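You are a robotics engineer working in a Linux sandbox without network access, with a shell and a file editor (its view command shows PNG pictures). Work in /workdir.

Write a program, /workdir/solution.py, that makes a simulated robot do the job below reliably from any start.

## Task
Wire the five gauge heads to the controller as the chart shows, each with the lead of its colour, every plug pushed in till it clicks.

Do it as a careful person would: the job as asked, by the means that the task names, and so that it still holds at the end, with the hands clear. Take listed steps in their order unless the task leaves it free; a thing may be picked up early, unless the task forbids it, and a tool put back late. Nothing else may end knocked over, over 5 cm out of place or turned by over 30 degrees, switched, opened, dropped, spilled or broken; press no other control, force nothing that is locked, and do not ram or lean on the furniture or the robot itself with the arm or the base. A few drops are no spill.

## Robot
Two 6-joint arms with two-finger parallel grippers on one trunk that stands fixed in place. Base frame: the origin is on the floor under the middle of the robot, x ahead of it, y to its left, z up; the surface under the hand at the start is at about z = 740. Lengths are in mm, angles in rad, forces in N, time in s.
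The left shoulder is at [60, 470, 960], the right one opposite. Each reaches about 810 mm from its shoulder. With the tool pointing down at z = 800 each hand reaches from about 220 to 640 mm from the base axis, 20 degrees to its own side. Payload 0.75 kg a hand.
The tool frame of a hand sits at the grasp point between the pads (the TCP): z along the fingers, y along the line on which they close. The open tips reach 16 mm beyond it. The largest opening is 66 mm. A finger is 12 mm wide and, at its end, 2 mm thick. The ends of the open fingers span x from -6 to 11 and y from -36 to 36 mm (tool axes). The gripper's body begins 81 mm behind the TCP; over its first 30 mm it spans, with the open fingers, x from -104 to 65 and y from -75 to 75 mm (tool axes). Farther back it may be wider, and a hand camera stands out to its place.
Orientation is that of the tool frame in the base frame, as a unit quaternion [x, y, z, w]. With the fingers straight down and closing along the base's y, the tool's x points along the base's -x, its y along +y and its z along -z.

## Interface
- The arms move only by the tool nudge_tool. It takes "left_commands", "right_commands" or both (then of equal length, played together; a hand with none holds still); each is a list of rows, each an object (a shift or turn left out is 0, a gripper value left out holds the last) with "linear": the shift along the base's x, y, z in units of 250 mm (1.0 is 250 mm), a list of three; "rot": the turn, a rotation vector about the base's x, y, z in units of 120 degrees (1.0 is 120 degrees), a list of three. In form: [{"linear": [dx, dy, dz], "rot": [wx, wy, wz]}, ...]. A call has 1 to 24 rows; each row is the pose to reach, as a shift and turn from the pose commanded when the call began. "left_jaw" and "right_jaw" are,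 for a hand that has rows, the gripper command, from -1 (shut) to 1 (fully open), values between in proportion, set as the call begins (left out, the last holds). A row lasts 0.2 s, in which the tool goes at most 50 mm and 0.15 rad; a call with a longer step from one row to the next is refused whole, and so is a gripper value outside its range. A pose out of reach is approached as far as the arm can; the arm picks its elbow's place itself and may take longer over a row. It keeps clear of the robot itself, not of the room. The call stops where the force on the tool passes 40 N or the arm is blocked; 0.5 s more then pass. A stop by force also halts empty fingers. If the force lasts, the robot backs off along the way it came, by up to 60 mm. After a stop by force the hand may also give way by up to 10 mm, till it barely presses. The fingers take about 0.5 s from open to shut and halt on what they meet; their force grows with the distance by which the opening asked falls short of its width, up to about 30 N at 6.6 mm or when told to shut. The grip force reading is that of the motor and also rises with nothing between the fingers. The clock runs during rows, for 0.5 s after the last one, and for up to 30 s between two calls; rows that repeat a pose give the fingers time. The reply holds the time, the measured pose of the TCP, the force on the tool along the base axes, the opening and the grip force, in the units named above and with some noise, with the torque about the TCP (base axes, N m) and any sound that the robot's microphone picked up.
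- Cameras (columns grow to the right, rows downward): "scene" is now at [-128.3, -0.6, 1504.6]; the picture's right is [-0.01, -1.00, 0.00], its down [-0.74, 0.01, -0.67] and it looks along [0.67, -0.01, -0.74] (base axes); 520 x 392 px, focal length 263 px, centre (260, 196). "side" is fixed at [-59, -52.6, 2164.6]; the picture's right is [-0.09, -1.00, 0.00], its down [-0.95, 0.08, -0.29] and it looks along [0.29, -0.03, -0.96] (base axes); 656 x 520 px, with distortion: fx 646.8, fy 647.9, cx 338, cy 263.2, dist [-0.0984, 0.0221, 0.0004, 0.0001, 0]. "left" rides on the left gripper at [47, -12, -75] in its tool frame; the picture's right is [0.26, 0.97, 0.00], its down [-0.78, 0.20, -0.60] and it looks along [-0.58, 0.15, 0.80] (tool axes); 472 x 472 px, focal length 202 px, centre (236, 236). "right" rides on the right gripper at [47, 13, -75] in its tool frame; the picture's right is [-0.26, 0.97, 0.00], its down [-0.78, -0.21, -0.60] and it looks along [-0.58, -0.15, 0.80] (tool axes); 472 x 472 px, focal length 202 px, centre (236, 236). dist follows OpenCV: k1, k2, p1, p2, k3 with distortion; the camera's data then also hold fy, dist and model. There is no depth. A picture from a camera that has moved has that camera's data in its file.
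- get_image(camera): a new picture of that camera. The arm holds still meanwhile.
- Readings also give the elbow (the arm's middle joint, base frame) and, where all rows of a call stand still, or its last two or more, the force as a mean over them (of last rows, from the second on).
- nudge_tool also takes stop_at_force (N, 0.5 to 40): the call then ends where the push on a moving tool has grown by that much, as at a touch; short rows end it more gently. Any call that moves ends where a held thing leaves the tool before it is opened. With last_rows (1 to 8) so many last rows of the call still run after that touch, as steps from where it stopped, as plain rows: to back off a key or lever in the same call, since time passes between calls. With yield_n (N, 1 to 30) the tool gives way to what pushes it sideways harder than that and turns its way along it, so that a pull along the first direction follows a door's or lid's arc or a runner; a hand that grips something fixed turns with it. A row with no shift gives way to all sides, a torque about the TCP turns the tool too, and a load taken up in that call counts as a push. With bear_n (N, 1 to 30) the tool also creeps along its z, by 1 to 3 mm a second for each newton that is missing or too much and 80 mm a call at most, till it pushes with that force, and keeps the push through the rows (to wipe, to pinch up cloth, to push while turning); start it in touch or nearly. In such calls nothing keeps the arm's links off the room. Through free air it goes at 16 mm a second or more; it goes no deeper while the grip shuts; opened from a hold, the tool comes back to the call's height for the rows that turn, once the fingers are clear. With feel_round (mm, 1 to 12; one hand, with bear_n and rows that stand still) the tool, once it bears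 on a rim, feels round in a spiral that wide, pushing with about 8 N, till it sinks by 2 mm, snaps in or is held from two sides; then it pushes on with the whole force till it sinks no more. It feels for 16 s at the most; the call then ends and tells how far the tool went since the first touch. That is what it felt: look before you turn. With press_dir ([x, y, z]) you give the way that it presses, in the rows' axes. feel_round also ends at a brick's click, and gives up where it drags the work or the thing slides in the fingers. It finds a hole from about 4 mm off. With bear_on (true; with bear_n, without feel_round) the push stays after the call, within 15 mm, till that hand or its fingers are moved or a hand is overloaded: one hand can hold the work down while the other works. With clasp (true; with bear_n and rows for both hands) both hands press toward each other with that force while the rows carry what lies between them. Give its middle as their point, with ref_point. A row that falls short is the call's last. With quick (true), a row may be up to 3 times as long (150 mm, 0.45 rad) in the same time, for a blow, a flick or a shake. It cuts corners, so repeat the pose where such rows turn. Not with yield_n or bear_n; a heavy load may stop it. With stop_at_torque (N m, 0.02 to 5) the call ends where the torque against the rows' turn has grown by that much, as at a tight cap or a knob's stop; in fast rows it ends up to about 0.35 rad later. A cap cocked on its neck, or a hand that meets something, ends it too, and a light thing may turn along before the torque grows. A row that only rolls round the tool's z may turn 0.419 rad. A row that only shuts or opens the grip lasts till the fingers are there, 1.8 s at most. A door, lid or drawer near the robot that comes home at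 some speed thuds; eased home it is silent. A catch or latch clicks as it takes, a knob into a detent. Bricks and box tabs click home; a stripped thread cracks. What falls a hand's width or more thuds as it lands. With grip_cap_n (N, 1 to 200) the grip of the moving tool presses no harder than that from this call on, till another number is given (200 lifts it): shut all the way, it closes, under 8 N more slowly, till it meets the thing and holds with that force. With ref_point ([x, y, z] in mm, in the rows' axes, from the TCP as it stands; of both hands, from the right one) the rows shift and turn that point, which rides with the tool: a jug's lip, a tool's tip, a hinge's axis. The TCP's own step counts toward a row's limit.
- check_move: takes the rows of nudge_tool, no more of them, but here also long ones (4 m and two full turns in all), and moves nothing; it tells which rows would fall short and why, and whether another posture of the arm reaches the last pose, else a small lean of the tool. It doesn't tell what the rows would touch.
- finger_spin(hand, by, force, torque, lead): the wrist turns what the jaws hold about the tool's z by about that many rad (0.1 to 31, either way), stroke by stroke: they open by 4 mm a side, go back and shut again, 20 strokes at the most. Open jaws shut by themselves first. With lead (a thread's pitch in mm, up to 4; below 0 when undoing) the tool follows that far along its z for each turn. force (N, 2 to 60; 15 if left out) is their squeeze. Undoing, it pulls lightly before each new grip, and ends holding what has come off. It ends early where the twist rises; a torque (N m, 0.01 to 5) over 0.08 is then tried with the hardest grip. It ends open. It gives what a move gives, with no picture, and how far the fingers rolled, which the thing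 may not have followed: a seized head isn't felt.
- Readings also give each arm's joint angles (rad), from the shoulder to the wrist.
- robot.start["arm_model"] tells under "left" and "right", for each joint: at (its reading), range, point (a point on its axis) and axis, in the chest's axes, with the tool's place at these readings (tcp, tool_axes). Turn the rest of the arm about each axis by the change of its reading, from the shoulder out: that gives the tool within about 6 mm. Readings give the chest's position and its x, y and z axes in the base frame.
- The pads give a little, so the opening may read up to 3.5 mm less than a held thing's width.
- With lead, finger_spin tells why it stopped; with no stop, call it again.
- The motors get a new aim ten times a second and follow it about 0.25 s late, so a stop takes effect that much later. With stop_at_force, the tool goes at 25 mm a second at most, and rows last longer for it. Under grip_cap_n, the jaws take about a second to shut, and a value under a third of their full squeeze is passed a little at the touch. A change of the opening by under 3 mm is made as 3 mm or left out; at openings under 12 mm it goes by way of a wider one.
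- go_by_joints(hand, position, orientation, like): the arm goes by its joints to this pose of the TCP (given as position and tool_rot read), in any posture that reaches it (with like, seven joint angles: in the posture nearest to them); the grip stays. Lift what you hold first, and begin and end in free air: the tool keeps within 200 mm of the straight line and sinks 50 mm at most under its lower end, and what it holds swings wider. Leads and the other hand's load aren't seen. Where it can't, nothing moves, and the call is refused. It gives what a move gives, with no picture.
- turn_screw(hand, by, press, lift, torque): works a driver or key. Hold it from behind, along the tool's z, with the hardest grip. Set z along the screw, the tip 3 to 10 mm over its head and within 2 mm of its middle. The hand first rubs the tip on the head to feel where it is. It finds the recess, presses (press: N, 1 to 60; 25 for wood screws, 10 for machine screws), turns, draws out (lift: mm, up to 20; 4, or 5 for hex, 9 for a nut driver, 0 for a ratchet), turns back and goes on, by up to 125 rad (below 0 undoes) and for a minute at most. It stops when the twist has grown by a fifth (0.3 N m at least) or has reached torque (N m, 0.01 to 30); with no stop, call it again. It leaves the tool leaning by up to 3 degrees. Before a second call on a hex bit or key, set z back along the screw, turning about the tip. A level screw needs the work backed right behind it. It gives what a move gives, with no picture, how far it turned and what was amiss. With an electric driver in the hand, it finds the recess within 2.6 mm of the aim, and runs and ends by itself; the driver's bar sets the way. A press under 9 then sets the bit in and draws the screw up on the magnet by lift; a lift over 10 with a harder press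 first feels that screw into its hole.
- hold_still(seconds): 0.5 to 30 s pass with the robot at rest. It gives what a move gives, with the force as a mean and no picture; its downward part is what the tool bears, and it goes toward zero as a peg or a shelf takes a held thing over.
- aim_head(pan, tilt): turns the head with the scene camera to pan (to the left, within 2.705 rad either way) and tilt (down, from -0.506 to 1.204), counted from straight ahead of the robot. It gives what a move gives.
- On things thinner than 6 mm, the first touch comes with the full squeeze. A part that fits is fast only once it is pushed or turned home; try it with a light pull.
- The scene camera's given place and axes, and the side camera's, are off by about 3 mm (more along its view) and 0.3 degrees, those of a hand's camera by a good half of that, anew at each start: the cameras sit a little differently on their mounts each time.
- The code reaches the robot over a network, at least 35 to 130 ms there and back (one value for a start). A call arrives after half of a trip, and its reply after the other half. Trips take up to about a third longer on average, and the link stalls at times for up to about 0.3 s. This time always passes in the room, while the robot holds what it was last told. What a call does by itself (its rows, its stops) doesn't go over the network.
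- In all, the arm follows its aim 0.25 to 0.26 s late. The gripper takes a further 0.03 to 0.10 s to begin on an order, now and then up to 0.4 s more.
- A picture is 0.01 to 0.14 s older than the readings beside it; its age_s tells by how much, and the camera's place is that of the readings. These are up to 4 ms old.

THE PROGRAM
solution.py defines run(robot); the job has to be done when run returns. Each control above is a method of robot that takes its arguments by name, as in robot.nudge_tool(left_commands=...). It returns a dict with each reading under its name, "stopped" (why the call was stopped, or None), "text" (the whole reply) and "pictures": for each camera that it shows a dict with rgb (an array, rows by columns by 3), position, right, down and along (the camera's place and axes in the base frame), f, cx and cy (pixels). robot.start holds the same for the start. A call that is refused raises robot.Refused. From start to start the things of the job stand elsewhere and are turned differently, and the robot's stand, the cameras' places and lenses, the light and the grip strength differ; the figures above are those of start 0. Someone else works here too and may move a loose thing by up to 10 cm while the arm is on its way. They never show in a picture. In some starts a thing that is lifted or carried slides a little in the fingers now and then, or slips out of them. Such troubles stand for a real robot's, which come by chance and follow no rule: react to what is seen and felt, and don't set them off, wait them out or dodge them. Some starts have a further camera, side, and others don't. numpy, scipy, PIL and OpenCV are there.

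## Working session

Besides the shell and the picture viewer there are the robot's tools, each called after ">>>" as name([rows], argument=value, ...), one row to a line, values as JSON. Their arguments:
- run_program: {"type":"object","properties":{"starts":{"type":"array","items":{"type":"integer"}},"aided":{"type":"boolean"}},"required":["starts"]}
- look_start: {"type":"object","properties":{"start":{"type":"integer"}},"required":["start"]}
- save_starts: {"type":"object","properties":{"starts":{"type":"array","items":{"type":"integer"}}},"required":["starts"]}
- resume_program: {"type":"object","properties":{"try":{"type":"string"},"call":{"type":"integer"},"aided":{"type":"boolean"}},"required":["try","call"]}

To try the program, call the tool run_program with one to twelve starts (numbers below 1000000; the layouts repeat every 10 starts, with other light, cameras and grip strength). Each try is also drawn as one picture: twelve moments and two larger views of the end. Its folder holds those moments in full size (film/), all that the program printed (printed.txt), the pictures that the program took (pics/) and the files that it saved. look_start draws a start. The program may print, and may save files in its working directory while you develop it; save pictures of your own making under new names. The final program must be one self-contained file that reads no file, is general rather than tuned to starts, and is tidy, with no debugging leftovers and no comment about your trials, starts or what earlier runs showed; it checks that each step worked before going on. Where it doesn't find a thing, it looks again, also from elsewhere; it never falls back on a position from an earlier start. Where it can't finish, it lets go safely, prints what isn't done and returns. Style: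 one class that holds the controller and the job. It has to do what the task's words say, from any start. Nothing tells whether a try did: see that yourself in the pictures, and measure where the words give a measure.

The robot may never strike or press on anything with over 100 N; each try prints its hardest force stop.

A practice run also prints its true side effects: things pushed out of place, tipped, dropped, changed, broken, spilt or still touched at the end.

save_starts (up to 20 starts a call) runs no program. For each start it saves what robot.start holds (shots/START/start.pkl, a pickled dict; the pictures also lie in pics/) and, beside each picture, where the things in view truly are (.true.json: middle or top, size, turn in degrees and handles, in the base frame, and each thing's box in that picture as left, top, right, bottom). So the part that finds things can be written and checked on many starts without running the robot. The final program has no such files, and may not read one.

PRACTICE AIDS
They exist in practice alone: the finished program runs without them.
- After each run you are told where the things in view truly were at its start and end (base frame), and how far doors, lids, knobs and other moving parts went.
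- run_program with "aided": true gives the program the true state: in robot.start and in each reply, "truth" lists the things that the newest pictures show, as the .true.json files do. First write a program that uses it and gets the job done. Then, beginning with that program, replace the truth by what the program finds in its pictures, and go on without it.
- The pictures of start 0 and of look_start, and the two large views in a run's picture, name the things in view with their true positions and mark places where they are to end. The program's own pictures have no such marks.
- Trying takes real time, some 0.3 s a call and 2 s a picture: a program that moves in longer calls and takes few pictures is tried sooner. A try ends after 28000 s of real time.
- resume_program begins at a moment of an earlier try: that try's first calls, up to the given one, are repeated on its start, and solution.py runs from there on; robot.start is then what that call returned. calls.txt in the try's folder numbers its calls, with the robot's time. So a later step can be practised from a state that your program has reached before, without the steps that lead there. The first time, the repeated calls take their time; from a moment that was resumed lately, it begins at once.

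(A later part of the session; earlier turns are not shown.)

```bash
cd /workdir; cat > sm.sh <<'E'
# sm.sh RUNDIR : one-line story of a dev run
grep -e PLAN -e CLICKED -e LAID -e HEARD -e TETHER -e "close False" -e STOP -e MISSED runs/$1/log.txt | sed -E 's/^\[([0-9]+) [^]]*\] /\1:/; s/^[0-9]+:CLICKED.*/*/; s/^[0-9]+:MISSED.*/miss/; s/^[0-9]+:STOP.*held thing.*/SLIP/; s/^[0-9]+:STOP.*/S/; s/^[0-9]+:close False.*/notseen/; s/PLAN ([a-z])[a-z]* ([A-Z0-9]+) \(([^ ]*) r([-0-9]+)\) ([lr])[a-z]* ([dm])[a-z]* tilt ([0-9]+) lean ([-0-9]+) along ([-0-9]+) high ([0-9]) flip ([01]).*cost ([0-9]+).*/\1\2(\3)\6 l\8 a\9/; s/ l0//; s/ a4$//; s/^[0-9]+:LAID ([a-z])[a-z]* \[ *([-0-9]+)\.[0-9]* +([-0-9]+)\..*/>(\2,\3)/' | tr '\n' ' '; echo
E
for s in 141 143 147; do echo == $s; bash sm.sh 030_start$s; done
```

```text
== 141
79:wE(307,-205,-88)m >(360,-440) 102:wE(357,-443,-82)d 103:bB(311,98,86)d 103:rA(352,116,103)d 103:gD(354,-277,-91)m >(400,-620) 125:gCH5(410,-73,95)d a-3 126:yC(446,127,99)m l-7 >(280,480) 152:yCH1(451,-34,-71)d l7 153:yCH1(451,-34,-71)d l7 S * 196:yC(278,477,97)d * 243:gCH5(410,-73,96)d a-3 * 286:gD(400,-616,-83)d * 346:rA(350,116,102)m a10 >(360,260) 374:rA(361,261,91)d S S S * 424:rCH2(402,-216,-77)d * 504:wE(350,-437,-61)d * 588:wCH3(265,106,99)d 675:wCH3(228,664,-104)m l-14 notseen notseen 736:wCH3(227,664,-105)m l-14 a10 notseen notseen 874:wCH3(226,666,-103)m l-14 a-3 notseen notseen 932:wCH3(227,665,-106)m l-14 a-9 notseen notseen 996:wCH3(226,664,-102)m l-14 a10 notseen notseen 1060:wCH3(226,665,-104)m l-14 a-3 notseen notseen 1124:wCH3(226,664,-102)m l-14 a-9 notseen notseen 1261:wCH3(225,665,-100)m l-14 notseen notseen 1326:wCH3(226,664,-101)m l-14 a10 notseen notseen 1375:wCH3(472,667,173)m a-3 notseen notseen 1514:wCH3(469,667,175)m notseen notseen 1578:wCH3(227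,664,-104)m l-14 a-9 notseen notseen 1594:bB(297,98,87)d 1599:bCH4(321,-447,-74)m >(400,-440) 1623:bB(294,89,91)d * 1674:bCH4(332,-283,-86)d * 1768:wCH3(248,94,100)d l7 a-3 * 
== 143
86:bB(247,87,93)d l14 86:wCH3(406,214,85)m >(280,180) 112:wE(288,-348,-99)d 113:gD(394,-360,-82)m >(340,-440) 137:gD(340,-440,-91)d 138:yC(458,109,85)d l-14 145:rA(493,-4,84)m l-21 >(420,220) 172:rA(422,219,91)d 173:yC(458,109,86)d l-14 S miss S miss S S S miss 270:yCH1(416,-438,-94)d * 317:rA(423,210,83)d miss * 379:rCH2(447,-306,-69)d l7 * 428:gD(340,-440,-91)d * 475:gCH5(334,120,104)d 485:HEARD thud 486:TETHER green ['A', 'CH2'] 492:gCH5(333,129,99)d * 540:wE(288,-348,-100)d * 583:wCH3(281,42,90)d * 636:bB(247,87,95)d l14 * 679:bCH4(272,-346,-89)d * miss miss miss S miss miss * 
== 147
78:bB(353,299,80)d 78:wE(319,-277,-92)d 78:rA(304,135,106)d 78:gD(404,-282,-94)m >(280,-620) 100:gCH5(421,-95,75)d 109:yC(387,130,93)m >(280,360) 150:yCH1(418,-168,-68)d 151:gCH5(424,-91,71)d * 193:gD(277,-639,-96)d * 365:yCH1(471,-258,-72)d l21 a-3 notseen 373:yCH1(451,-216,-66)d l14 a-3 miss miss S S * 482:yC(288,298,112)d * 536:rA(303,137,101)d * 590:rCH2(352,-271,-84)d * 642:wE(389,-258,-58)d * 687:wCH3(269,114,100)d * 737:bB(352,297,79)d * 782:bCH4(274,-247,-116)d * 
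```

```bash
cd /workdir && awk -F'[][ ]' '($2>=540 && $2<=690) || ($2>=1750 && $2<=1775)' runs/030_start141/log.txt | grep -v -e "rig " -e "grip .* [1-9][0-9]* ->" | sed -E 's/ [rbyg]\([-0-9,|.]*\)//g' | cut -c1-170 | head -70
```

```text
[544 t685 r2243] CLICKED [0.  0.5] -7.2 -6.0 | -2.0(-0.1,0.4) -0.5(0.2,0.2) 0.3(-0.0,0.0) 1.5 1.9 4.7 5.7 5.9 6.3 8.9 10.5! 10.6 10.3
[551 t694 r2267] survey left [379. 115. 983.] w(265,107,95|0.92)
[555 t702 r2286] survey right [ 377. -116.  983.] w(265,107,95|0.92)
[559 t707 r2300] survey left [377. 408. 976.] w(265,107,95|0.92) w(250,667,-72|0.93)
[562 t711 r2309] survey left [399. 600. 976.] w(265,107,95|0.92) w(250,667,-72|0.93)
[565 t716 r2322] survey left [461. 115. 932.] w(265,107,95|0.92) w(250,667,-72|0.93)
[569 t723 r2341] survey right [ 461. -115.  931.] w(265,107,95|0.92) w(250,667,-72|0.93)
[573 t729 r2353] survey left [459. 402. 937.] w(265,107,95|0.92) w(250,667,-72|0.93)
[576 t731 r2360] survey right [ 461. -401.  937.] w(265,107,95|0.92) w(250,667,-72|0.93)
[579 t734 r2365] survey right [ 375. -408.  974.] w(265,107,95|0.92) w(250,667,-72|0.93)
[582 t738 r2373] survey right [ 401. -599.  975.] w(265,107,95|0.92) w(250,667,-72|0.93)
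[585 t742 r2383] survey left [289. 650. 866.] w(265,107,95|0.92) w(250,667,-72|0.93)
[588 t748 r2401] survey left [290.  49. 865.] w(250,667,-72|0.93) w(265,106,99|1.05)
[588 t748 r2402]   option CH3 [265. 106. 747.] 99 roll 0 right direct tilt 35 lean 0 along 4 high 3 flip 0 open 23 cost 4.1
[588 t748 r2402]   option CH3 [265. 106. 747.] 99 roll 0 left move tilt 21 lean 0 along 10 high 0 flip 0 open 28 cost 3.6
[588 t748 r2402]   option CH3 [265. 106. 747.] 99 roll 0 right move tilt 21 lean 0 along 10 high 0 flip 0 open 28 cost 3.6
[588 t748 r2402] PLAN white CH3 (265,106,99 r0) right direct tilt 35 lean 0 along 4 high 3 flip 0 open 23 cost 4.1
[593 t761 r2432] close True q0.77 [267.2  95.3 746.8] [103.7  -0.9   0.6] truth [(array([266.6,  94.5, 747. ]), 104.0, 90, [740.0, 754.0])]
[600 t770 r2487] grip right 0 -> 2.9 at [268.7  95.2 772.3] F [-0.3, 0.6, 20.7]
[607 t782 r2533] survey left [379. 115. 984.]
[610 t786 r2543] survey left [459. 117. 931.]
[614 t792 r2557] survey right [ 459. -402.  918.] w(557,-671,-96|0.70)
[617 t795 r2567] survey left [460. 401. 936.] w(557,-671,-96|0.70)
[620 t798 r2574] survey right [ 376. -410.  975.] w(557,-671,-96|0.70)
[623 t800 r2580] survey left [376. 410. 975.] w(557,-671,-96|0.70) w(250,664,-72|0.90)
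[626 t804 r2589] survey left [400. 600. 976.] w(557,-671,-96|0.70) w(250,664,-72|0.90)
[629 t807 r2599] survey right [ 400. -601.  966.] w(557,-671,-96|0.70) w(250,664,-72|0.90)
[632 t812 r2613] survey right [ 459. -118.  929.] w(557,-671,-96|0.70) w(250,664,-72|0.90)
[635 t815 r2621] survey right [ 379. -116.  985.] w(557,-671,-96|0.70) w(250,664,-72|0.90) w(265,95,-76|0.78)
[639 t822 r2635] survey left [289. 649. 867.] w(557,-671,-96|0.70) w(250,664,-72|0.90) w(265,95,-76|0.78) w(229,794,-79|0.70)
[642 t828 r2649] survey left [290.  48. 863.] w(557,-671,-96|0.70) w(250,664,-72|0.90) w(229,794,-79|0.70) w(266,98,-81|0.92)
[645 t832 r2660] survey left [288. 203. 864.] w(557,-671,-96|0.70) w(250,664,-72|0.90) w(229,794,-79|0.70) w(266,98,-81|0.92)
[649 t840 r2676] survey right [289. -48. 866.] w(557,-671,-96|0.70) w(250,664,-72|0.90) w(229,794,-79|0.70) w(266,98,-81|0.92)
[653 t847 r2690] survey left [288. 501. 868.] w(557,-671,-96|0.70) w(250,664,-72|0.90) w(266,98,-81|0.92) w(221,807,0|0.77) w(228,703,-82|0.73)
[656 t852 r2697] survey left [370.  49. 862.] w(557,-671,-96|0.70) w(250,664,-72|0.90) w(266,98,-81|0.92) w(221,807,0|0.77) w(228,703,-82|0.73)
[659 t856 r2703] survey left [367. 202. 858.] w(557,-671,-96|0.70) w(250,664,-72|0.90) w(266,98,-81|0.92) w(221,807,0|0.77) w(228,703,-82|0.73)
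[662 t862 r2709] survey left [367. 650. 866.] w(557,-671,-96|0.70) w(250,664,-72|0.90) w(266,98,-81|0.92) w(221,807,0|0.77) w(228,703,-82|0.73) w(468,667,174|0.97)
[665 t866 r2712] survey left [418. 648. 864.] w(557,-671,-96|0.70) w(250,664,-72|0.90) w(266,98,-81|0.92) w(221,807,0|0.77) w(228,703,-82|0.73) w(468,667,174|0.97)
[668 t869 r2715] survey left [419. 499. 867.] w(557,-671,-96|0.70) w(250,664,-72|0.90) w(266,98,-81|0.92) w(221,807,0|0.77) w(228,703,-82|0.73) w(468,667,174|0.97)
[671 t873 r2720] survey right [372. -49. 863.] w(557,-671,-96|0.70) w(250,664,-72|0.90) w(266,98,-81|0.92) w(221,807,0|0.77) w(228,703,-82|0.73) w(468,667,174|0.97)
[675 t880 r2727] survey left [292. 351. 867.] w(557,-671,-96|0.70) w(250,664,-72|0.90) w(266,98,-81|0.92) w(221,807,0|0.77) w(228,703,-82|0.73) w(468,667,174|0.97) w(228,
[675 t880 r2728]   option CH3 [228. 664. 747.] -104 roll 0 left move tilt 10 lean -14 along 4 high 0 flip 0 open 25 cost 3.9
[675 t880 r2729]   place [280. -80. 747.] [-90.   0.   0.] cost 20.5 0.8s
[675 t880 r2729] PLAN white CH3 (228,664,-104 r0) left move tilt 10 lean -14 along 4 high 0 flip 0 open 25 cost 3.9
[679 t889 r2736] close False None truth [(array([265.5,  92.4, 749. ]), 101.0, 90, [740.0, 758.0])]
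[682 t891 r2740] close False None truth [(array([265.5,  92.4, 749. ]), 101.0, 90, [740.0, 758.0])]
[686 t898 r2747] survey left [401. 599. 975.] 
[689 t901 r2751] survey left [374. 411. 973.] w(249,667,-73|0.91)
[1750 t2334 r4682] INSPECT blue B 0.3 q0.91 [(array([499.4, 180. , 795. ]), 0.0, 90, [787.0, 802.0])]
[1753 t2336 r4685] INSPECT red A 0.3 q0.96 [(array([499.4, 250. , 795. ]), 1.0, 90, [788.0, 802.0])]
[1756 t2340 r4690] survey left [403. 600. 978.] 
[1759 t2343 r4694] survey left [375. 411. 976.] w(250,663,-72|0.89)
[1762 t2346 r4699] survey left [459. 401. 935.] w(250,663,-72|0.89)
[1765 t2349 r4704] survey right [ 463. -401.  938.] w(250,663,-72|0.89) w(557,-672,-96|0.74)
[1768 t2353 r4711] survey left [378. 113. 983.] w(250,663,-72|0.89) w(557,-672,-96|0.74) w(248,94,100|1.18)
[1768 t2353 r4713]   option CH3 [248.  94. 747.] 100 roll 0 right direct tilt 35 lean 7 along -3 high 3 flip 0 open 25 cost 11.2
[1768 t2353 r4713]   option CH3 [248.  94. 747.] 100 roll 0 left move tilt 10 lean 7 along -3 high 3 flip 0 open 25 cost 11.2
[1768 t2353 r4713]   option CH3 [248.  94. 747.] 100 roll 0 right move tilt 21 lean 7 along -3 high 3 flip 0 open 25 cost 11.7
[1768 t2353 r4713] PLAN white CH3 (248,94,100 r0) right direct tilt 35 lean 7 along -3 high 3 flip 0 open 25 cost 11.2
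[1773 t2365 r4726] close True q0.81 [247.9  94.1 746. ] [100.8  -1.8   1.6] truth [(array([247.5,  91.4, 747. ]), 101.0, 90, [740.0, 754.0])]
```

```bash
cd /workdir; ls; wc -l src/*
```

```text
atlas.py
ba.py
ba2.py
ba3.py
build.py
cl.py
core.py
dev.py
dviews.py
e1.py
e10.py
e11.py
e12.py
e13.py
e2.py
e3.py
e4.py
e5.py
e6.py
e7.py
e8.py
e9.py
ecommon.py
ed.py
front.py
geo.py
ink.png
kin.py
lib.py
lsv.py
mk.sh
pics
plugfit.py
runs
shots
sm.sh
solution.py
src
start0
t1.py
t10.py
t11.py
t12.py
t13.py
t14.py
t15.py
t16.py
t17.py
t18.py
t19.py
t2.py
t20.py
t21.py
t22.py
t23.py
t24.py
t25.py
t26.py
t27.py
t28.py
t29.py
t3.py
t30.py
t31.py
t32.py
t33.py
t34.py
t35.py
t36.py
t37.py
t38.py
t39.py
t4.py
t40.py
t41.py
t42.py
t43.py
t44.py
t5.py
t6.py
t7.py
t8.py
t9.py
tmp
tools.py
viewrun.py
vw.py
  169 src/00_head.py
  212 src/10_arm.py
  327 src/20_see.py
   69 src/22_chart.py
  193 src/25_table.py
  237 src/30_plan.py
  445 src/40_job.py
 1652 total
```

```bash
cd /workdir; cat src/00_head.py src/10_arm.py
```

```text
"""Wire five gauge heads to their controller with two arms and their cameras.

Poses are 4 x 4 matrices in the base frame; lengths are in mm, angles in rad unless
a name says degrees. The rig's frame has its origin in the middle of socket CH3,
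x into the sockets and y to the left. A plug's frame has its origin in the middle of
its body, x towards its nose and z across its thin side.
"""
import base64
from types import SimpleNamespace

import cv2
import numpy as np
from scipy.ndimage import gaussian_filter1d
from scipy.spatial.transform import Rotation

HANDS = ('left', 'right')
SIDE = {'left': 1, 'right': -1}
JOINTS = [0, 1, 3, 4, 5, 6]

# The bench, the rig and the leads as built.
GAUGES = {'A': 310, 'B': 240, 'C': 170, 'D': -170, 'E': -240}
CHANNELS = {'CH1': 84, 'CH2': 42, 'CH3': 0, 'CH4': -42, 'CH5': -84}
SOCKETS = {**GAUGES, **CHANNELS}
TABLE = 740.
SOCKET_HEIGHT = 55.
# A plug: half the sizes of its body, the radius of the body's edges, and how far ahead its nose ends.
BODY = np.array([15., 8., 7.])
ROUNDING = 2.1
TIP = BODY[0] + 11.
# How far a plug may stand out of its socket: to count as flush, and with its latch still holding.
FLUSH, PLAY = 1., 3.
COLOURS = ('red', 'blue', 'yellow', 'green', 'white')
# How far a lead reaches: from plug to plug, and from a socket that holds one plug to the other.
LENGTH, SPAN = 555., 490.
# The way from one plug of a wired lead round a point to the other: where its loop lies, and where it is taut.
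LOOP, TAUT = 400., 455.
# How far to either side of the rig's middle, and of the robot's, a plug may be laid down.
ASIDE = 620.
# What a hand must not touch: boxes in the rig's frame (from, to), and the robot's own front edge (x, z).
RIG_BOXES = [((0, -114, -55), (90, 114, 40)), ((24, -275, -55), (80, 345, -28)), ((65, -335, -55), (200, 405, 45)),
             *(((0, y - 23, -25), (70, y + 23, 31)) for y in GAUGES.values())]
CHART_BOX = ((160, -500, -55), (400, 600, 280))
LEDGE = (177., 834.)
# The chart's form: the height of its middle row, its lean in degrees, and its rows' places up the sheet.
CHART_HEIGHT, CHART_LEAN, CHART_ROWS = 878., 33., (68, 34, 0, -34, -68)

# The lettering of the rig's front, three pixels to the millimetre, as a PNG.
FRONT_SCALE, FRONT_LEFT, FRONT_TOP = 3., 345., 44.
FRONT_INK = @INK@
# Parts of the front that are matched one by one: y, z, half width, half height.
PATCHES = np.array(
    [p for y in GAUGES.values() for p in
     [(y, 0, 10, 7), (y, 17, 11, 9), (y + 9, -16.5, 9, 5.5), (y - 9, -16.5, 9, 5.5)]]
    + [p for y in CHANNELS.values() for p in [(y, 0, 10, 8), (y + 6, 24, 12, 8), (y - 12, 24, 7, 8)]]
    + [(y, -39.5, 11, 6) for y in range(90, -91, -20)])

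# Sections of a finger along the tool's z: z, x from and to, y from and to beyond its pad.
FINGER = [(16.5, -4, 5.5, 0, 2), (0, -9, 9.5, 0, 9), (-38, -23, 21, 2, 22), (-50, -30, 30, 3, 25),
          (-57, -29, 29, 3, 26), (-60, -23, 22, 4, 26), (-75, -23, 22, 4, 26)]
# The rest of the hand as boxes in the tool's frame: the rail, two cameras and the wrist.
HAND_BOXES = [((-25, -76, -96), (20, 76, -73)), ((40, -30, -90), (65, 30, -68)), ((-110, -28, -140), (-50, 28, -97)),
              ((-35, -35, -200), (35, 35, -96))]
# The joints' stiffness in N mm to the rad, and where to aim beside a socket's middle (y, z), try after try.
STIFFNESS = 1000. * np.array([220, 220, 340, 600, 600, 600])
OFFSETS = [(0, .5), (0, .5), (0, 1.8), (1.3, .5), (-1.3, .5), (0, -1)]
# The left hand's places for looking over the table (x, y, z, yaw, tilt); the first is also where it waits.
LOOKOUTS = [(375, 410, 975, -15, -14), (378, 115, 985, -15, -14), (460, 115, 935, -15, 4), (460, 400, 935, -15, 4),
            (400, 600, 975, -15, -14)]
SPARE_LOOKOUTS = [(x, y, 865, yaw, tilt) for x, yaw, tilt in ((290, 20, -5), (370, -40, 0), (420, 10, 15))
                  for y in (650, 500, 350, 200, 50)]
# The map of the table: mm to a cell, and the cells' places.
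CELL = 2.
MAP_X, MAP_Y = np.arange(170, 560, CELL), np.arange(-800, 800, CELL)
SURE = 1.  # the score from which a shape on the table is taken for a plug without a second look


def frame(position=(0, 0, 0), rotation=np.eye(3)):
    pose = np.eye(4)
    pose[:3, :3], pose[:3, 3] = rotation, position
    return pose


def turn(axes, *degrees):
    return Rotation.from_euler(axes, degrees if len(axes) > 1 else degrees[0], degrees=True).as_matrix()


def apply(pose, points):
    return np.asarray(points, float) @ pose[:3, :3].T + pose[:3, 3]


def inverse(pose):
    return frame(-pose[:3, 3] @ pose[:3, :3], pose[:3, :3].T)


def moved(pose, step):
    """The pose shifted by step[:3] and turned about its own origin by step[3:]."""
    step = np.asarray(step, float)
    rotation = cv2.Rodrigues(step[3:])[0] if len(step) > 3 else np.eye(3)
    return frame(pose[:3, 3] + step[:3], rotation @ pose[:3, :3])


def gap(start, end):
    """The step that moves one pose onto another."""
    rotation = Rotation.from_matrix(end[:3, :3] @ start[:3, :3].T)
    return np.r_[end[:3, 3] - start[:3, 3], rotation.as_rotvec()]


def heading(pose):
    return np.degrees(np.arctan2(pose[1, 0], pose[0, 0]))


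def distance(pose, other):
    """How far apart two poses are, seen from above."""
    return np.hypot(*(pose[:2, 3] - other[:2, 3]))


def bearing(origin, pose):
    """The direction in degrees in which a pose lies from another, seen from above."""
    return np.degrees(np.arctan2(*(pose[1::-1, 3] - origin[1::-1, 3])))


def lying(x, y, yaw):
    """The pose of a plug that lies flat on the table."""
    cos, sin = np.cos(np.radians(yaw)), np.sin(np.radians(yaw))
    return frame([x, y, TABLE + BODY[2]], [[cos, -sin, 0], [sin, cos, 0], [0, 0, 1]])


def trailed(plug, end, length):
    """Where a loose plug comes to lie when the other end of its lead, which reaches so far, is taken to a pose."""
    share = length / max(distance(plug, end), 1)
    return plug if share > 1 else lying(*(end + share * (plug - end))[:2, 3], bearing(end, plug))


def slack(apart):
    """The cost of pushing a stiff lead together till a loose plug is so far from a socket: it shoves and rolls."""
    return max(0, SPAN - apart) / 80 + max(0, SPAN - 70 - apart) / 18


def grid(*axes):
    return np.stack(np.meshgrid(*axes, indexing='ij'), -1).reshape(-1, len(axes))


def tool_frame(position, yaw=0., tilt=0., lean=0.):
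    """Fingers down, their ends swung by tilt towards yaw and by lean to its left."""
    return frame(position, turn('ZXY', yaw, lean, -tilt) @ np.diag([-1., 1., -1.]))


def project(view, points, pose=None):
    pose = view.pose if pose is None else pose
    local = (np.asarray(points, float) - pose[:3, 3]) @ pose[:3, :3]
    return local[..., :2] / np.maximum(local[..., 2:], 1e-3) * view.f + view.centre


def pixel_rates(view, points, pose, pivot):
    """How the points' pixels change as they are moved about the pivot: n x 2 x 6."""
    local = (points - pose[:3, 3]) @ pose[:3, :3]
    depth = local[:, 2, None, None]
    rates = view.f / depth * (pose[:3, :2].T - local[:, :2, None] / depth * pose[:3, 2])
    return np.concatenate([rates, np.cross((points - pivot)[:, None], rates)], 2)


def sample(image, pixels):
    return cv2.remap(image, pixels.astype(np.float32), None, cv2.INTER_LINEAR)


def peak(before, at, after):
    return np.clip(0.5 * (before - after) / (before - 2 * at + after - 1e-9), -1, 1)


class Wiring:
    """The controller of both arms and the wiring job."""

    def __init__(self, robot):
        self.robot = robot
        self.reply = robot.start
        self.clicks = 0
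        self.arms = {hand: self.arm_model(hand) for hand in HANDS}
        self.ink = cv2.imdecode(np.frombuffer(base64.b64decode(FRONT_INK), np.uint8), cv2.IMREAD_GRAYSCALE)
        self.front = self.front_picture(self.ink)
        self.plug_parts = self.plug_model()
        self.hull, self.hull_side = self.hand_model()
        self.usual_grasp = self.grasp_of(35).pose
        self.cover = {colour: np.zeros((len(MAP_X), len(MAP_Y)), np.float32) for colour in COLOURS}
        self.loose = []
        self.seated = {}
        self.home = set()
        self.failed = {colour: [] for colour in COLOURS}
        self.laid = {colour: [] for colour in COLOURS}
        self.sightings = []
        self.errors = np.zeros(40)
        self.errors_prior = np.zeros(40)
        self.spread = np.r_[10, 12, 3, .015, [.04] * 4, 2 * ([.04] * 6 + [1.5] * 3 + [.003] * 3 + [2.] * 3 + [0])]
        self.rig = None
        self.chart = None

    # ----------------------------------------------------------------- the arms

    def arm_model(self, hand):
        start = self.robot.start
        model = start['arm_model'][hand]
        chest = frame(start['chest position'], Rotation.from_matrix(np.array(start['chest axes']).T).as_matrix())
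        axes = np.array(model['axis'])[JOINTS] @ chest[:3, :3].T
        tool = self.read_tool(hand)
        arm = SimpleNamespace(
            rest=np.array(model['at'])[JOINTS], limits=np.array(model['range'])[JOINTS],
            points=apply(chest, np.array(model['point'])[JOINTS]),
            axes=axes / np.linalg.norm(axes, axis=1)[:, None],
            tool=chest @ frame(model['tcp'], Rotation.from_matrix(np.array(model['tool_axes']).T).as_matrix()),
            mount=inverse(tool) @ self.camera_pose(start['pictures'][hand]),
            errors=slice(8, 23) if hand == 'left' else slice(24, 39),
            lag=np.array([[-2, -40, -12, 0, -3, 0], [2, -5, 0, 0, -3, 0]]) / 1000,
            way=np.ones(6), command=tool, width=start[hand + '_grip_width'])
        arm.joints = arm.rest.copy()
        arm.aim = arm.rest.copy()
        return arm

    def read_tool(self, hand):
        return frame(self.reply[hand + '_position'], Rotation.from_quat(self.reply[hand + '_tool_rot']).as_matrix())

    def forward(self, hand, joints):
        """The tool's pose at these joint angles, and its rates of change with them."""
        arm = self.arms[hand]
        rotation, shift = np.eye(3), np.zeros(3)
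        axes, points = np.empty((6, 3)), np.empty((6, 3))
        for k in range(6):
            axes[k], points[k] = rotation @ arm.axes[k], rotation @ arm.points[k] + shift
            rotation = rotation @ cv2.Rodrigues(arm.axes[k] * (joints[k] - arm.rest[k]))[0]
            shift = points[k] - rotation @ arm.points[k]
        pose = frame(shift, rotation) @ arm.tool
        return pose, np.vstack([np.cross(axes, pose[:3, 3] - points).T, axes.T])

    def solve_joints(self, hand, pose, joints, model=None):
        """Joint angles near the given ones for a pose, and by how much they miss it."""
        model = model or self.forward
        limits = self.arms[hand].limits
        weight = np.array([1, 1, 1, 200, 200, 200.])
        for _ in range(30):
            reached, rates = model(hand, joints)[:2]
            miss = gap(reached, pose) * weight
            if np.abs(miss).max() < 0.01:
                break
            rates = rates * weight[:, None]
            step = np.linalg.solve(rates.T @ rates + 4 * np.eye(6), rates.T @ miss)
            joints = np.clip(joints + step * min(1, 0.4 / np.abs(step).max()), limits[:, 0], limits[:, 1])
        return joints, np.linalg.norm(miss)

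    def true_forward(self, hand, joints):
        """As forward, with the errors that the cameras have found; also the joints' loads."""
        errors = self.errors[self.arms[hand].errors]
        pose, rates = self.forward(hand, joints)
        load = (rates[2] + np.cross(rates[3:].T, -110 * pose[:3, 2])[:, 2])[1:5] / 1000
        pose, rates = self.forward(hand, joints + errors[:6] + np.r_[0, self.errors[4:8] * load, 0])
        return moved(pose, errors[12:15]), rates, load

    def tool(self, hand):
        return self.true_forward(hand, self.arms[hand].joints)[0]

    def mount(self, hand):
        arm = self.arms[hand]
        return moved(arm.mount, self.errors[arm.errors][6:12])

    def call(self, control, **arguments):
        """Run one of the robot's controls and take in its readings; tell whether it was accepted."""
        try:
            self.reply = getattr(self.robot, control)(**arguments)
        except self.robot.Refused:
            return False
        self.clicks += any(word in str(self.reply.get('heard')) for word in ('snap', 'click'))
        for hand, arm in self.arms.items():
            joints = np.array(self.reply[hand + '_joint angles'])[JOINTS]
            pose, rates = self.forward(hand, joints)
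            weight = np.array([12, 12, 12, 1500, 1500, 1500.])
            rates = rates * weight[:, None]
            miss = gap(pose, self.read_tool(hand)) * weight
            arm.joints = joints + np.linalg.solve(rates.T @ rates + 1600. ** 2 * np.eye(6), rates.T @ miss)
            arm.width = self.reply[hand + '_grip_width']
        return True

    def wait(self, seconds=0.5):
        self.call('hold_still', seconds=seconds)

    def send(self, hand, poses, opening=None, **options):
        """Command these poses of the read tool in turn; tell whether the arm went unstopped."""
        arm = self.arms[hand]
        if opening is not None:
            options[hand + '_jaw'] = float(np.clip(opening / 33 - 1, -1, 1))
        for first in range(0, len(poses), 24):
            part = poses[first:first + 24]
            steps = [gap(arm.command, pose) for pose in part]
            rows = [{'linear': (s[:3] / 250).tolist(), 'rot': (s[3:] / np.radians(120)).tolist()} for s in steps]
            if not self.call('nudge_tool', **{hand + '_commands': rows}, **options):
                return False
            if self.reply['stopped'] or 'out of reach' in self.reply['text']:
                arm.command, arm.aim = self.read_tool(hand), arm.joints
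                self.recover(hand)
                return False
            arm.command = part[-1]
            for pose in part[2::3] + part[-1:]:
                arm.aim = self.solve_joints(hand, pose, arm.aim)[0]
        return True

    def aim_at(self, hand, aim):
        """Command these joint angles, near the present ones; tell whether the arm went unstopped."""
        arm = self.arms[hand]
        aim = np.clip(aim, arm.limits[:, 0] + 0.005, arm.limits[:, 1] - 0.005)
        pose = self.forward(hand, aim)[0]
        if not self.call('go_by_joints', hand=hand, position=pose[:3, 3].tolist(), like=np.insert(aim, 2, 0).tolist(),
                         orientation=Rotation.from_matrix(pose[:3, :3]).as_quat().tolist()):
            return False
        arm.command, arm.aim = (self.read_tool(hand), arm.joints) if self.reply['stopped'] else (pose, aim)
        return not self.reply['stopped']

    def recover(self, hand):
        """Command the pose that the arm has, so that it presses on nothing and the command is known."""
        arm = self.arms[hand]
        self.aim_at(hand, arm.joints + arm.lag.mean(0))

    @staticmethod
    def line(start, end, pace=40., least=1):
        step = gap(start, end)
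        count = int(np.ceil(max(np.linalg.norm(step[:3]) / pace, np.linalg.norm(step[3:]) / 0.13, least)))
        return [moved(start, step * k / count) for k in range(1, count + 1)]

    def swing(self, hand, start, end, hop, pace, model):
        """Poses along a straight way of the joints, lifted by hop in the middle."""
        def poses(count):
            return [moved(model(hand, start + (end - start) * share)[0], [0, 0, hop * np.sin(np.pi * share)])
                    for share in np.linspace(0, 1, count + 1)]

        trial = poses(20)
        steps = np.array([gap(*pair) for pair in zip(trial, trial[1:])])
        rows = max(np.linalg.norm(steps[:, :3], axis=1).max() / pace, np.linalg.norm(steps[:, 3:], axis=1).max() / 0.13)
        return poses(int(20 * rows) + 1)[1:]

    def drive(self, hand, joints, opening=None, pace=40., least=1, hop=None):
        """Bring the joints to these readings, allowing for and learning their friction."""
        arm = self.arms[hand]
        before = arm.joints
        need = joints - before
        moving = np.abs(need) > 0.0004
        way = np.where(moving, np.sign(need), arm.way)
        side = (way > 0).astype(int), np.arange(6)
        aim = np.where(moving, joints + arm.lag[side], arm.aim)
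        aim = np.clip(aim, arm.limits[:, 0] + 0.005, arm.limits[:, 1] - 0.005)
        if hop is None:
            path = self.line(arm.command, self.forward(hand, aim)[0], pace, least)
        else:
            path = self.swing(hand, arm.aim, aim, hop, pace, self.forward)
        if not self.send(hand, path, opening):
            return False
        went = (arm.joints - before) * way
        surprise = arm.aim - arm.joints - arm.lag[side]
        gain = np.where(went > 0.001, [.5, .7, .5, .3, .3, .3], [.7, 1, .7, .3, .3, .3]) * moving
        change = np.clip(gain * surprise, -0.02, 0.02)
        arm.lag[side] += change
        arm.lag[1 - side[0], side[1]] += change * [.5, 0, .3, 1, 1, 1]
        arm.way = way
        return True

    def joints_for(self, hand, pose, joints=None):
        """The readings at which the tool truly has this pose, or None if there are none."""
        joints = self.arms[hand].joints if joints is None else joints
        start = self.true_forward(hand, joints)[0]
        for between in self.line(start, pose, 120.)[2:-1:3] + [pose]:
            joints, miss = self.solve_joints(hand, between, joints, self.true_forward)
        return joints if miss < 1 else None

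    def go(self, hand, pose, opening=None, pace=40., within=None):
        """Move the tool straight to a true pose, and correct it till it is within so many mm."""
        for attempt in range(4):
            joints = self.joints_for(hand, pose)
            if joints is None or not self.drive(hand, joints, opening, pace, 1 + (attempt > 0)):
                return False
            if within is None or np.linalg.norm(gap(self.tool(hand), pose)[:3]) < within:
                break
        return True

    def grip(self, hand, opening):
        self.send(hand, [self.arms[hand].command] * 2, opening)
        return self.arms[hand].width
```

```bash
cd /workdir; cat src/25_table.py
```

```text
    # ---------------------------------------------------------------- the table

    def open_table(self, view):
        """The mask of a picture's pixels that show the table, unhidden by fingers, rig or seated plugs."""
        free = view.free.copy()
        boxes = [apply(self.rig, grid(*box.T)) for box in self.obstacles(RIG_BOXES)]
        boxes += [grid([LEDGE[0] - 80, LEDGE[0]], [y, y + 200], [TABLE, LEDGE[1]]) for y in range(-700, 700, 200)]
        for corners in boxes:
            if ((corners - view.pose[:3, 3]) @ view.pose[:3, 2]).min() > 10:
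                cv2.fillConvexPoly(free, cv2.convexHull(project(view, corners).round().astype(np.int32)), 0)
        return free

    def match_plug(self, view, like, free, centre, reach):
        """How well a level plug's shape can match a colour's mask within reach of a point, and at what pose."""
        span = np.arange(-46 - reach, 47 + reach)
        pixels = project(view, centre + grid(span, span, [0]).reshape(len(span), -1, 3))
        patch, known = sample(like, pixels), sample(free, pixels).astype(np.float32)
        sight = centre - view.pose[:3, 3]
        stub = grid([-27, -42], [-2.3, 2.3], [0])
        matches = []
        for degrees in range(0, 360, 8):
            def drawn(*parts):
                mask = np.zeros((93, 93), np.uint8)
                for part in parts:
                    points = part @ turn('z', degrees).T
                    corners = 16 * (46 + points[:, 1::-1] - np.outer(points[:, 2], sight[1::-1] / sight[2]))
                    cv2.fillConvexPoly(mask, cv2.convexHull(corners.astype(np.int32)), 1, shift=4)
                return mask

            shape, nose = drawn(*self.plug_parts[:2], stub), drawn(grid([BODY[0], TIP + 1], [-7, 7], [-4, 4]))
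            weight = cv2.dilate(shape | nose | drawn(-stub), np.ones((9, 9))) & ~nose
            shape, weight = (shape & ~nose).astype(np.float32), weight.astype(np.float32)
            scores = (cv2.matchTemplate(patch * known, 2 * shape - weight, cv2.TM_CCORR)
                      + 0.4 * cv2.matchTemplate(1 - known, shape, cv2.TM_CCORR)) / shape.sum()
            shift = np.array(np.unravel_index(scores.argmax(), scores.shape)) - reach
            matches.append((scores.max(), frame(centre + [*shift, 0], turn('z', degrees))))
        return max(matches, key=lambda match: match[0])

    def spot_plugs(self, view, colour, like, free, cover):
        """The loose plugs of one colour that a picture shows, doubtful ones too; cover is its map of that colour."""
        thick, found = cv2.blur(cover, (7, 7)), []
        for _ in range(6):
            row, column = np.unravel_index(thick.argmax(), thick.shape)
            if thick[row, column] < 0.5:
                break
            cv2.circle(thick, (int(column), int(row)), int(26 / CELL), 0, -1)
            score, pose = self.match_plug(view, like, free, lying(MAP_X[row], MAP_Y[column], 0)[:3, 3], 14)
            if score <= 0.45:
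                continue
            fit = self.fit_plug(view, like, pose, [4, 4, .3, .15, .05, .15], free, reaches=(3, 2))
            if fit is not None and fit.shown > 0.6 and score + fit.quality / 2 > 0.7 and fit.pose[0, 3] < MAP_X[-1]:
                found.append(SimpleNamespace(colour=colour, score=score + fit.quality / 2, fresh=True, examined=False,
                                             pose=lying(*fit.pose[:2, 3], heading(fit.pose)), roll=0, pitch=0,
                                             seen_from=view.pose[:3, 3], tether=[]))
        return found

    def map_table(self, view):
        """Note from a picture where the leads lie and where their loose plugs are."""
        free = self.open_table(view)
        points = grid(MAP_X, MAP_Y, [TABLE + 5]).reshape(len(MAP_X), len(MAP_Y), 3)
        pixels = project(view, points)
        shown = (sample(free, pixels) > 0) & (np.linalg.norm(points - view.pose[:3, 3], axis=2) < 430)
        whole = cv2.erode(shown.astype(np.uint8), np.ones((25, 25)))

        def in_view(pose):
            row, column = np.round((pose[:2, 3] - [MAP_X[0], MAP_Y[0]]) / CELL).astype(int)
            return 0 <= row < len(MAP_X) and 0 <= column < len(MAP_Y) and whole[row, column]

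        self.loose = [plug for plug in self.loose if plug.fresh or not in_view(plug.pose)]
        for colour in COLOURS:
            like = self.likeness(view.rgb, colour)
            cover = sample(like, pixels) * shown
            self.cover[colour][shown] = cover[shown]
            for plug in self.spot_plugs(view, colour, like, free, cover):
                twins = [other for other in self.loose
                         if other.colour == colour and np.linalg.norm(other.pose[:3, 3] - plug.pose[:3, 3]) < 22]
                if not any(other.fresh and other.score > plug.score for other in twins):
                    self.forget(twins)
                    self.loose.append(plug)

    def forget(self, plugs):
        self.loose = [other for other in self.loose if all(other is not plug for plug in plugs)]

    def look_over(self, hand, place):
        if self.travel(hand, self.lookout(hand, place), 66):
            self.map_table(self.look(hand))

    def find_plugs(self, colour, count):
        """Look over the table, first where they last lay, till so many loose plugs of a colour have shown."""
        def fresh():
            plugs = [plug for plug in self.loose if plug.colour == colour and plug.fresh]
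            return sorted(plugs, key=lambda plug: -plug.score)

        def remoteness(lookout):
            middle = self.lookout(*lookout)[:2, 3] + [-85 if lookout[1][4] < -10 else -20, 0]
            hints = [np.linalg.norm((plug.pose[:2, 3] - middle) * [2, 1]) + 200 * (plug.score < SURE)
                     for plug in self.loose if plug.colour == colour and not (plug.fresh and plug.score > SURE)]
            return min(hints + [600 + np.linalg.norm(self.tool(lookout[0])[:2, 3] - middle) / 2])

        for places in (LOOKOUTS, SPARE_LOOKOUTS):
            untried = [(hand, place) for hand in HANDS for place in places]
            while untried and sum(plug.score > SURE for plug in fresh()) < count:
                lookout = min(untried, key=remoteness)
                untried.remove(lookout)
                self.look_over(*lookout)
        found = fresh()[:count]
        for plug in found:
            plug.score = max(plug.score, SURE + 0.01)
        self.loose = [plug for plug in self.loose if plug.colour != colour] + found
        return found

    def covered(self, colours, pose, points):
        """How much of these points round a pose lies on leads of these colours."""
        cells = (apply(pose, points)[None, :, 1::-1] - [MAP_Y[0], MAP_X[0]]) / CELL
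        return np.max([sample(self.cover[colour], cells)[0] for colour in colours], 0).mean()

    def follow_lead(self, plug):
        """Poses along the lead behind a loose plug, in that plug's frame, by their distance along it."""
        def shown(spot):
            return self.covered([plug.colour], plug.pose @ spot, grid(np.arange(-6, 13, 2), [-1, 0, 1], [0]))

        spots = {-22: frame([-22, 0, 0])}
        for along in range(-42, -200, -20):
            spots[along] = max((spots[along + 20] @ frame(rotation=turn('z', bend)) @ frame([-20, 0, 0])
                                for bend in range(-40, 41, 5)), key=shown)
        return {along: spot for along, spot in spots.items() if shown(spot) > 0.3}

    def centre_on_lead(self, view, plug, spot):
        """Shift a plug's pose to bring a spot onto its lead in a close picture; tell whether the lead shows there."""
        spot, asides = plug.pose @ spot, np.arange(-15, 16)
        points = apply(spot, grid(np.arange(-6, 7), asides, [-3.5])).reshape(-1, len(asides), 3)
        shares = gaussian_filter1d(sample(self.likeness(view.rgb, plug.colour), project(view, points)).mean(0), 1.5)
        plug.pose, plug.examined = moved(plug.pose, asides[shares.argmax()] * spot[:3, 1]), True
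        return shares.max() > 0.4

    def slide_outline(self, view, slopes, start):
        """Of the poses near one on the table, that whose outline lies best on a picture's falling edges."""
        best = (-1, start)
        shifts = grid(np.arange(-12, 7), np.arange(-6, 6.1, 0.75), [0]) @ turn('z', heading(start)).T
        for yaw in np.radians([0, 4, -4, 8, -8, 13, -13]):
            pose = moved(start, [0, 0, 0, 0, 0, yaw])
            points, _, normals, _ = self.outline(view, pose)
            if len(points) < 8:
                break
            slope = sample(slopes, project(view, apply(pose, points) + shifts[:, None]))
            fall = np.maximum(-(slope * normals).sum(2), 0)
            merits = (np.minimum(fall / 0.12, 1) * (fall / (np.linalg.norm(slope, axis=2) + 1e-6)) ** 6).mean(1)
            best = max(best, (merits.max(), moved(pose, shifts[merits.argmax()])), key=lambda pair: pair[0])
        return best[1]

    def fit_loose(self, view, plug, centre):
        """The best fit of a loose plug, however rolled, near a point in a close picture; None if it is not there."""
        def above_level(roll):
            return (np.abs([np.sin(roll), np.cos(roll)]) - [0, 1]) @ (BODY[1:] - ROUNDING)

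        free, shade = self.open_table(view), self.shade(view.rgb, plug.colour)
        score, flat = self.match_plug(view, self.likeness(view.rgb, plug.colour), free, centre, 25)
        slopes = np.dstack(np.gradient(cv2.GaussianBlur(shade, (0, 0), 0.9))[::-1]) * free[..., None]
        sight, fits = flat[:3, 3] - view.pose[:3, 3], []
        starts = (0, 1, 0), (15, 1, 0), (0, 4, 14), (0, 7, 0), (0, 4, -12), (0, 12, 30), (10, 12, 30)
        for back, raised, pitch in starts if score > 0.4 else ():
            for roll in (plug.roll, *np.arange(-60, 91, 30)):
                start = moved(flat, sight / sight[2] * (above_level(np.radians(roll)) + raised))
                start = self.slide_outline(view, slopes, start @ frame([-back, 0, 0], turn('YX', pitch, roll)))
                fit = self.fit_plug(view, shade, start, [10, 10, 6, .2, .15, .15], free, reaches=(3, 2))
                if fit is not None:
                    fit.yaw, fit.pitch, fit.roll = Rotation.from_matrix(fit.pose[:3, :3]).as_euler('ZYX', degrees=True)
                    fit.level = fit.pose[2, 3] - above_level(np.radians(fit.roll))
                    fit.merit = (fit.quality + 0.15 * fit.nose - 0.01 * abs(fit.level - centre[2] - 1)
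                                 - 0.05 * (abs(fit.roll) > 17))
                    fits.append(fit)
                    if fit.merit > 0.95:
                        break
            if any(fit.merit > 0.85 for fit in fits):
                break
        return max((fit for fit in fits if fit.merit + score > 1.1), key=lambda fit: fit.merit, default=None)

    def examine(self, view, plug, lifts=(0,), least=0.):
        """Correct a loose plug's pose, roll and pitch from a close picture; tell whether it shows there.

        A plug may hang on another lead, so it is sought at each of these lifts along the line that it was seen on.
        """
        line = plug.seen_from - plug.pose[:3, 3]
        fits = [self.fit_loose(view, plug, plug.pose[:3, 3] + lift * line / line[2]) for lift in lifts]
        fits = [fit for fit in fits if fit is not None and fit.merit > least]
        if not fits:
            return False
        fit = max(fits, key=lambda fit: fit.merit)
        height = fit.level - TABLE - BODY[2]
        plug.pose = moved(lying(*fit.pose[:2, 3], fit.yaw), [0, 0, max(0, 0.8 * height - 1.5, height - 3.5)])
        plug.pitch, plug.roll, plug.examined = fit.pitch, (fit.roll + 90) % 180 - 90, True
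        return True
```

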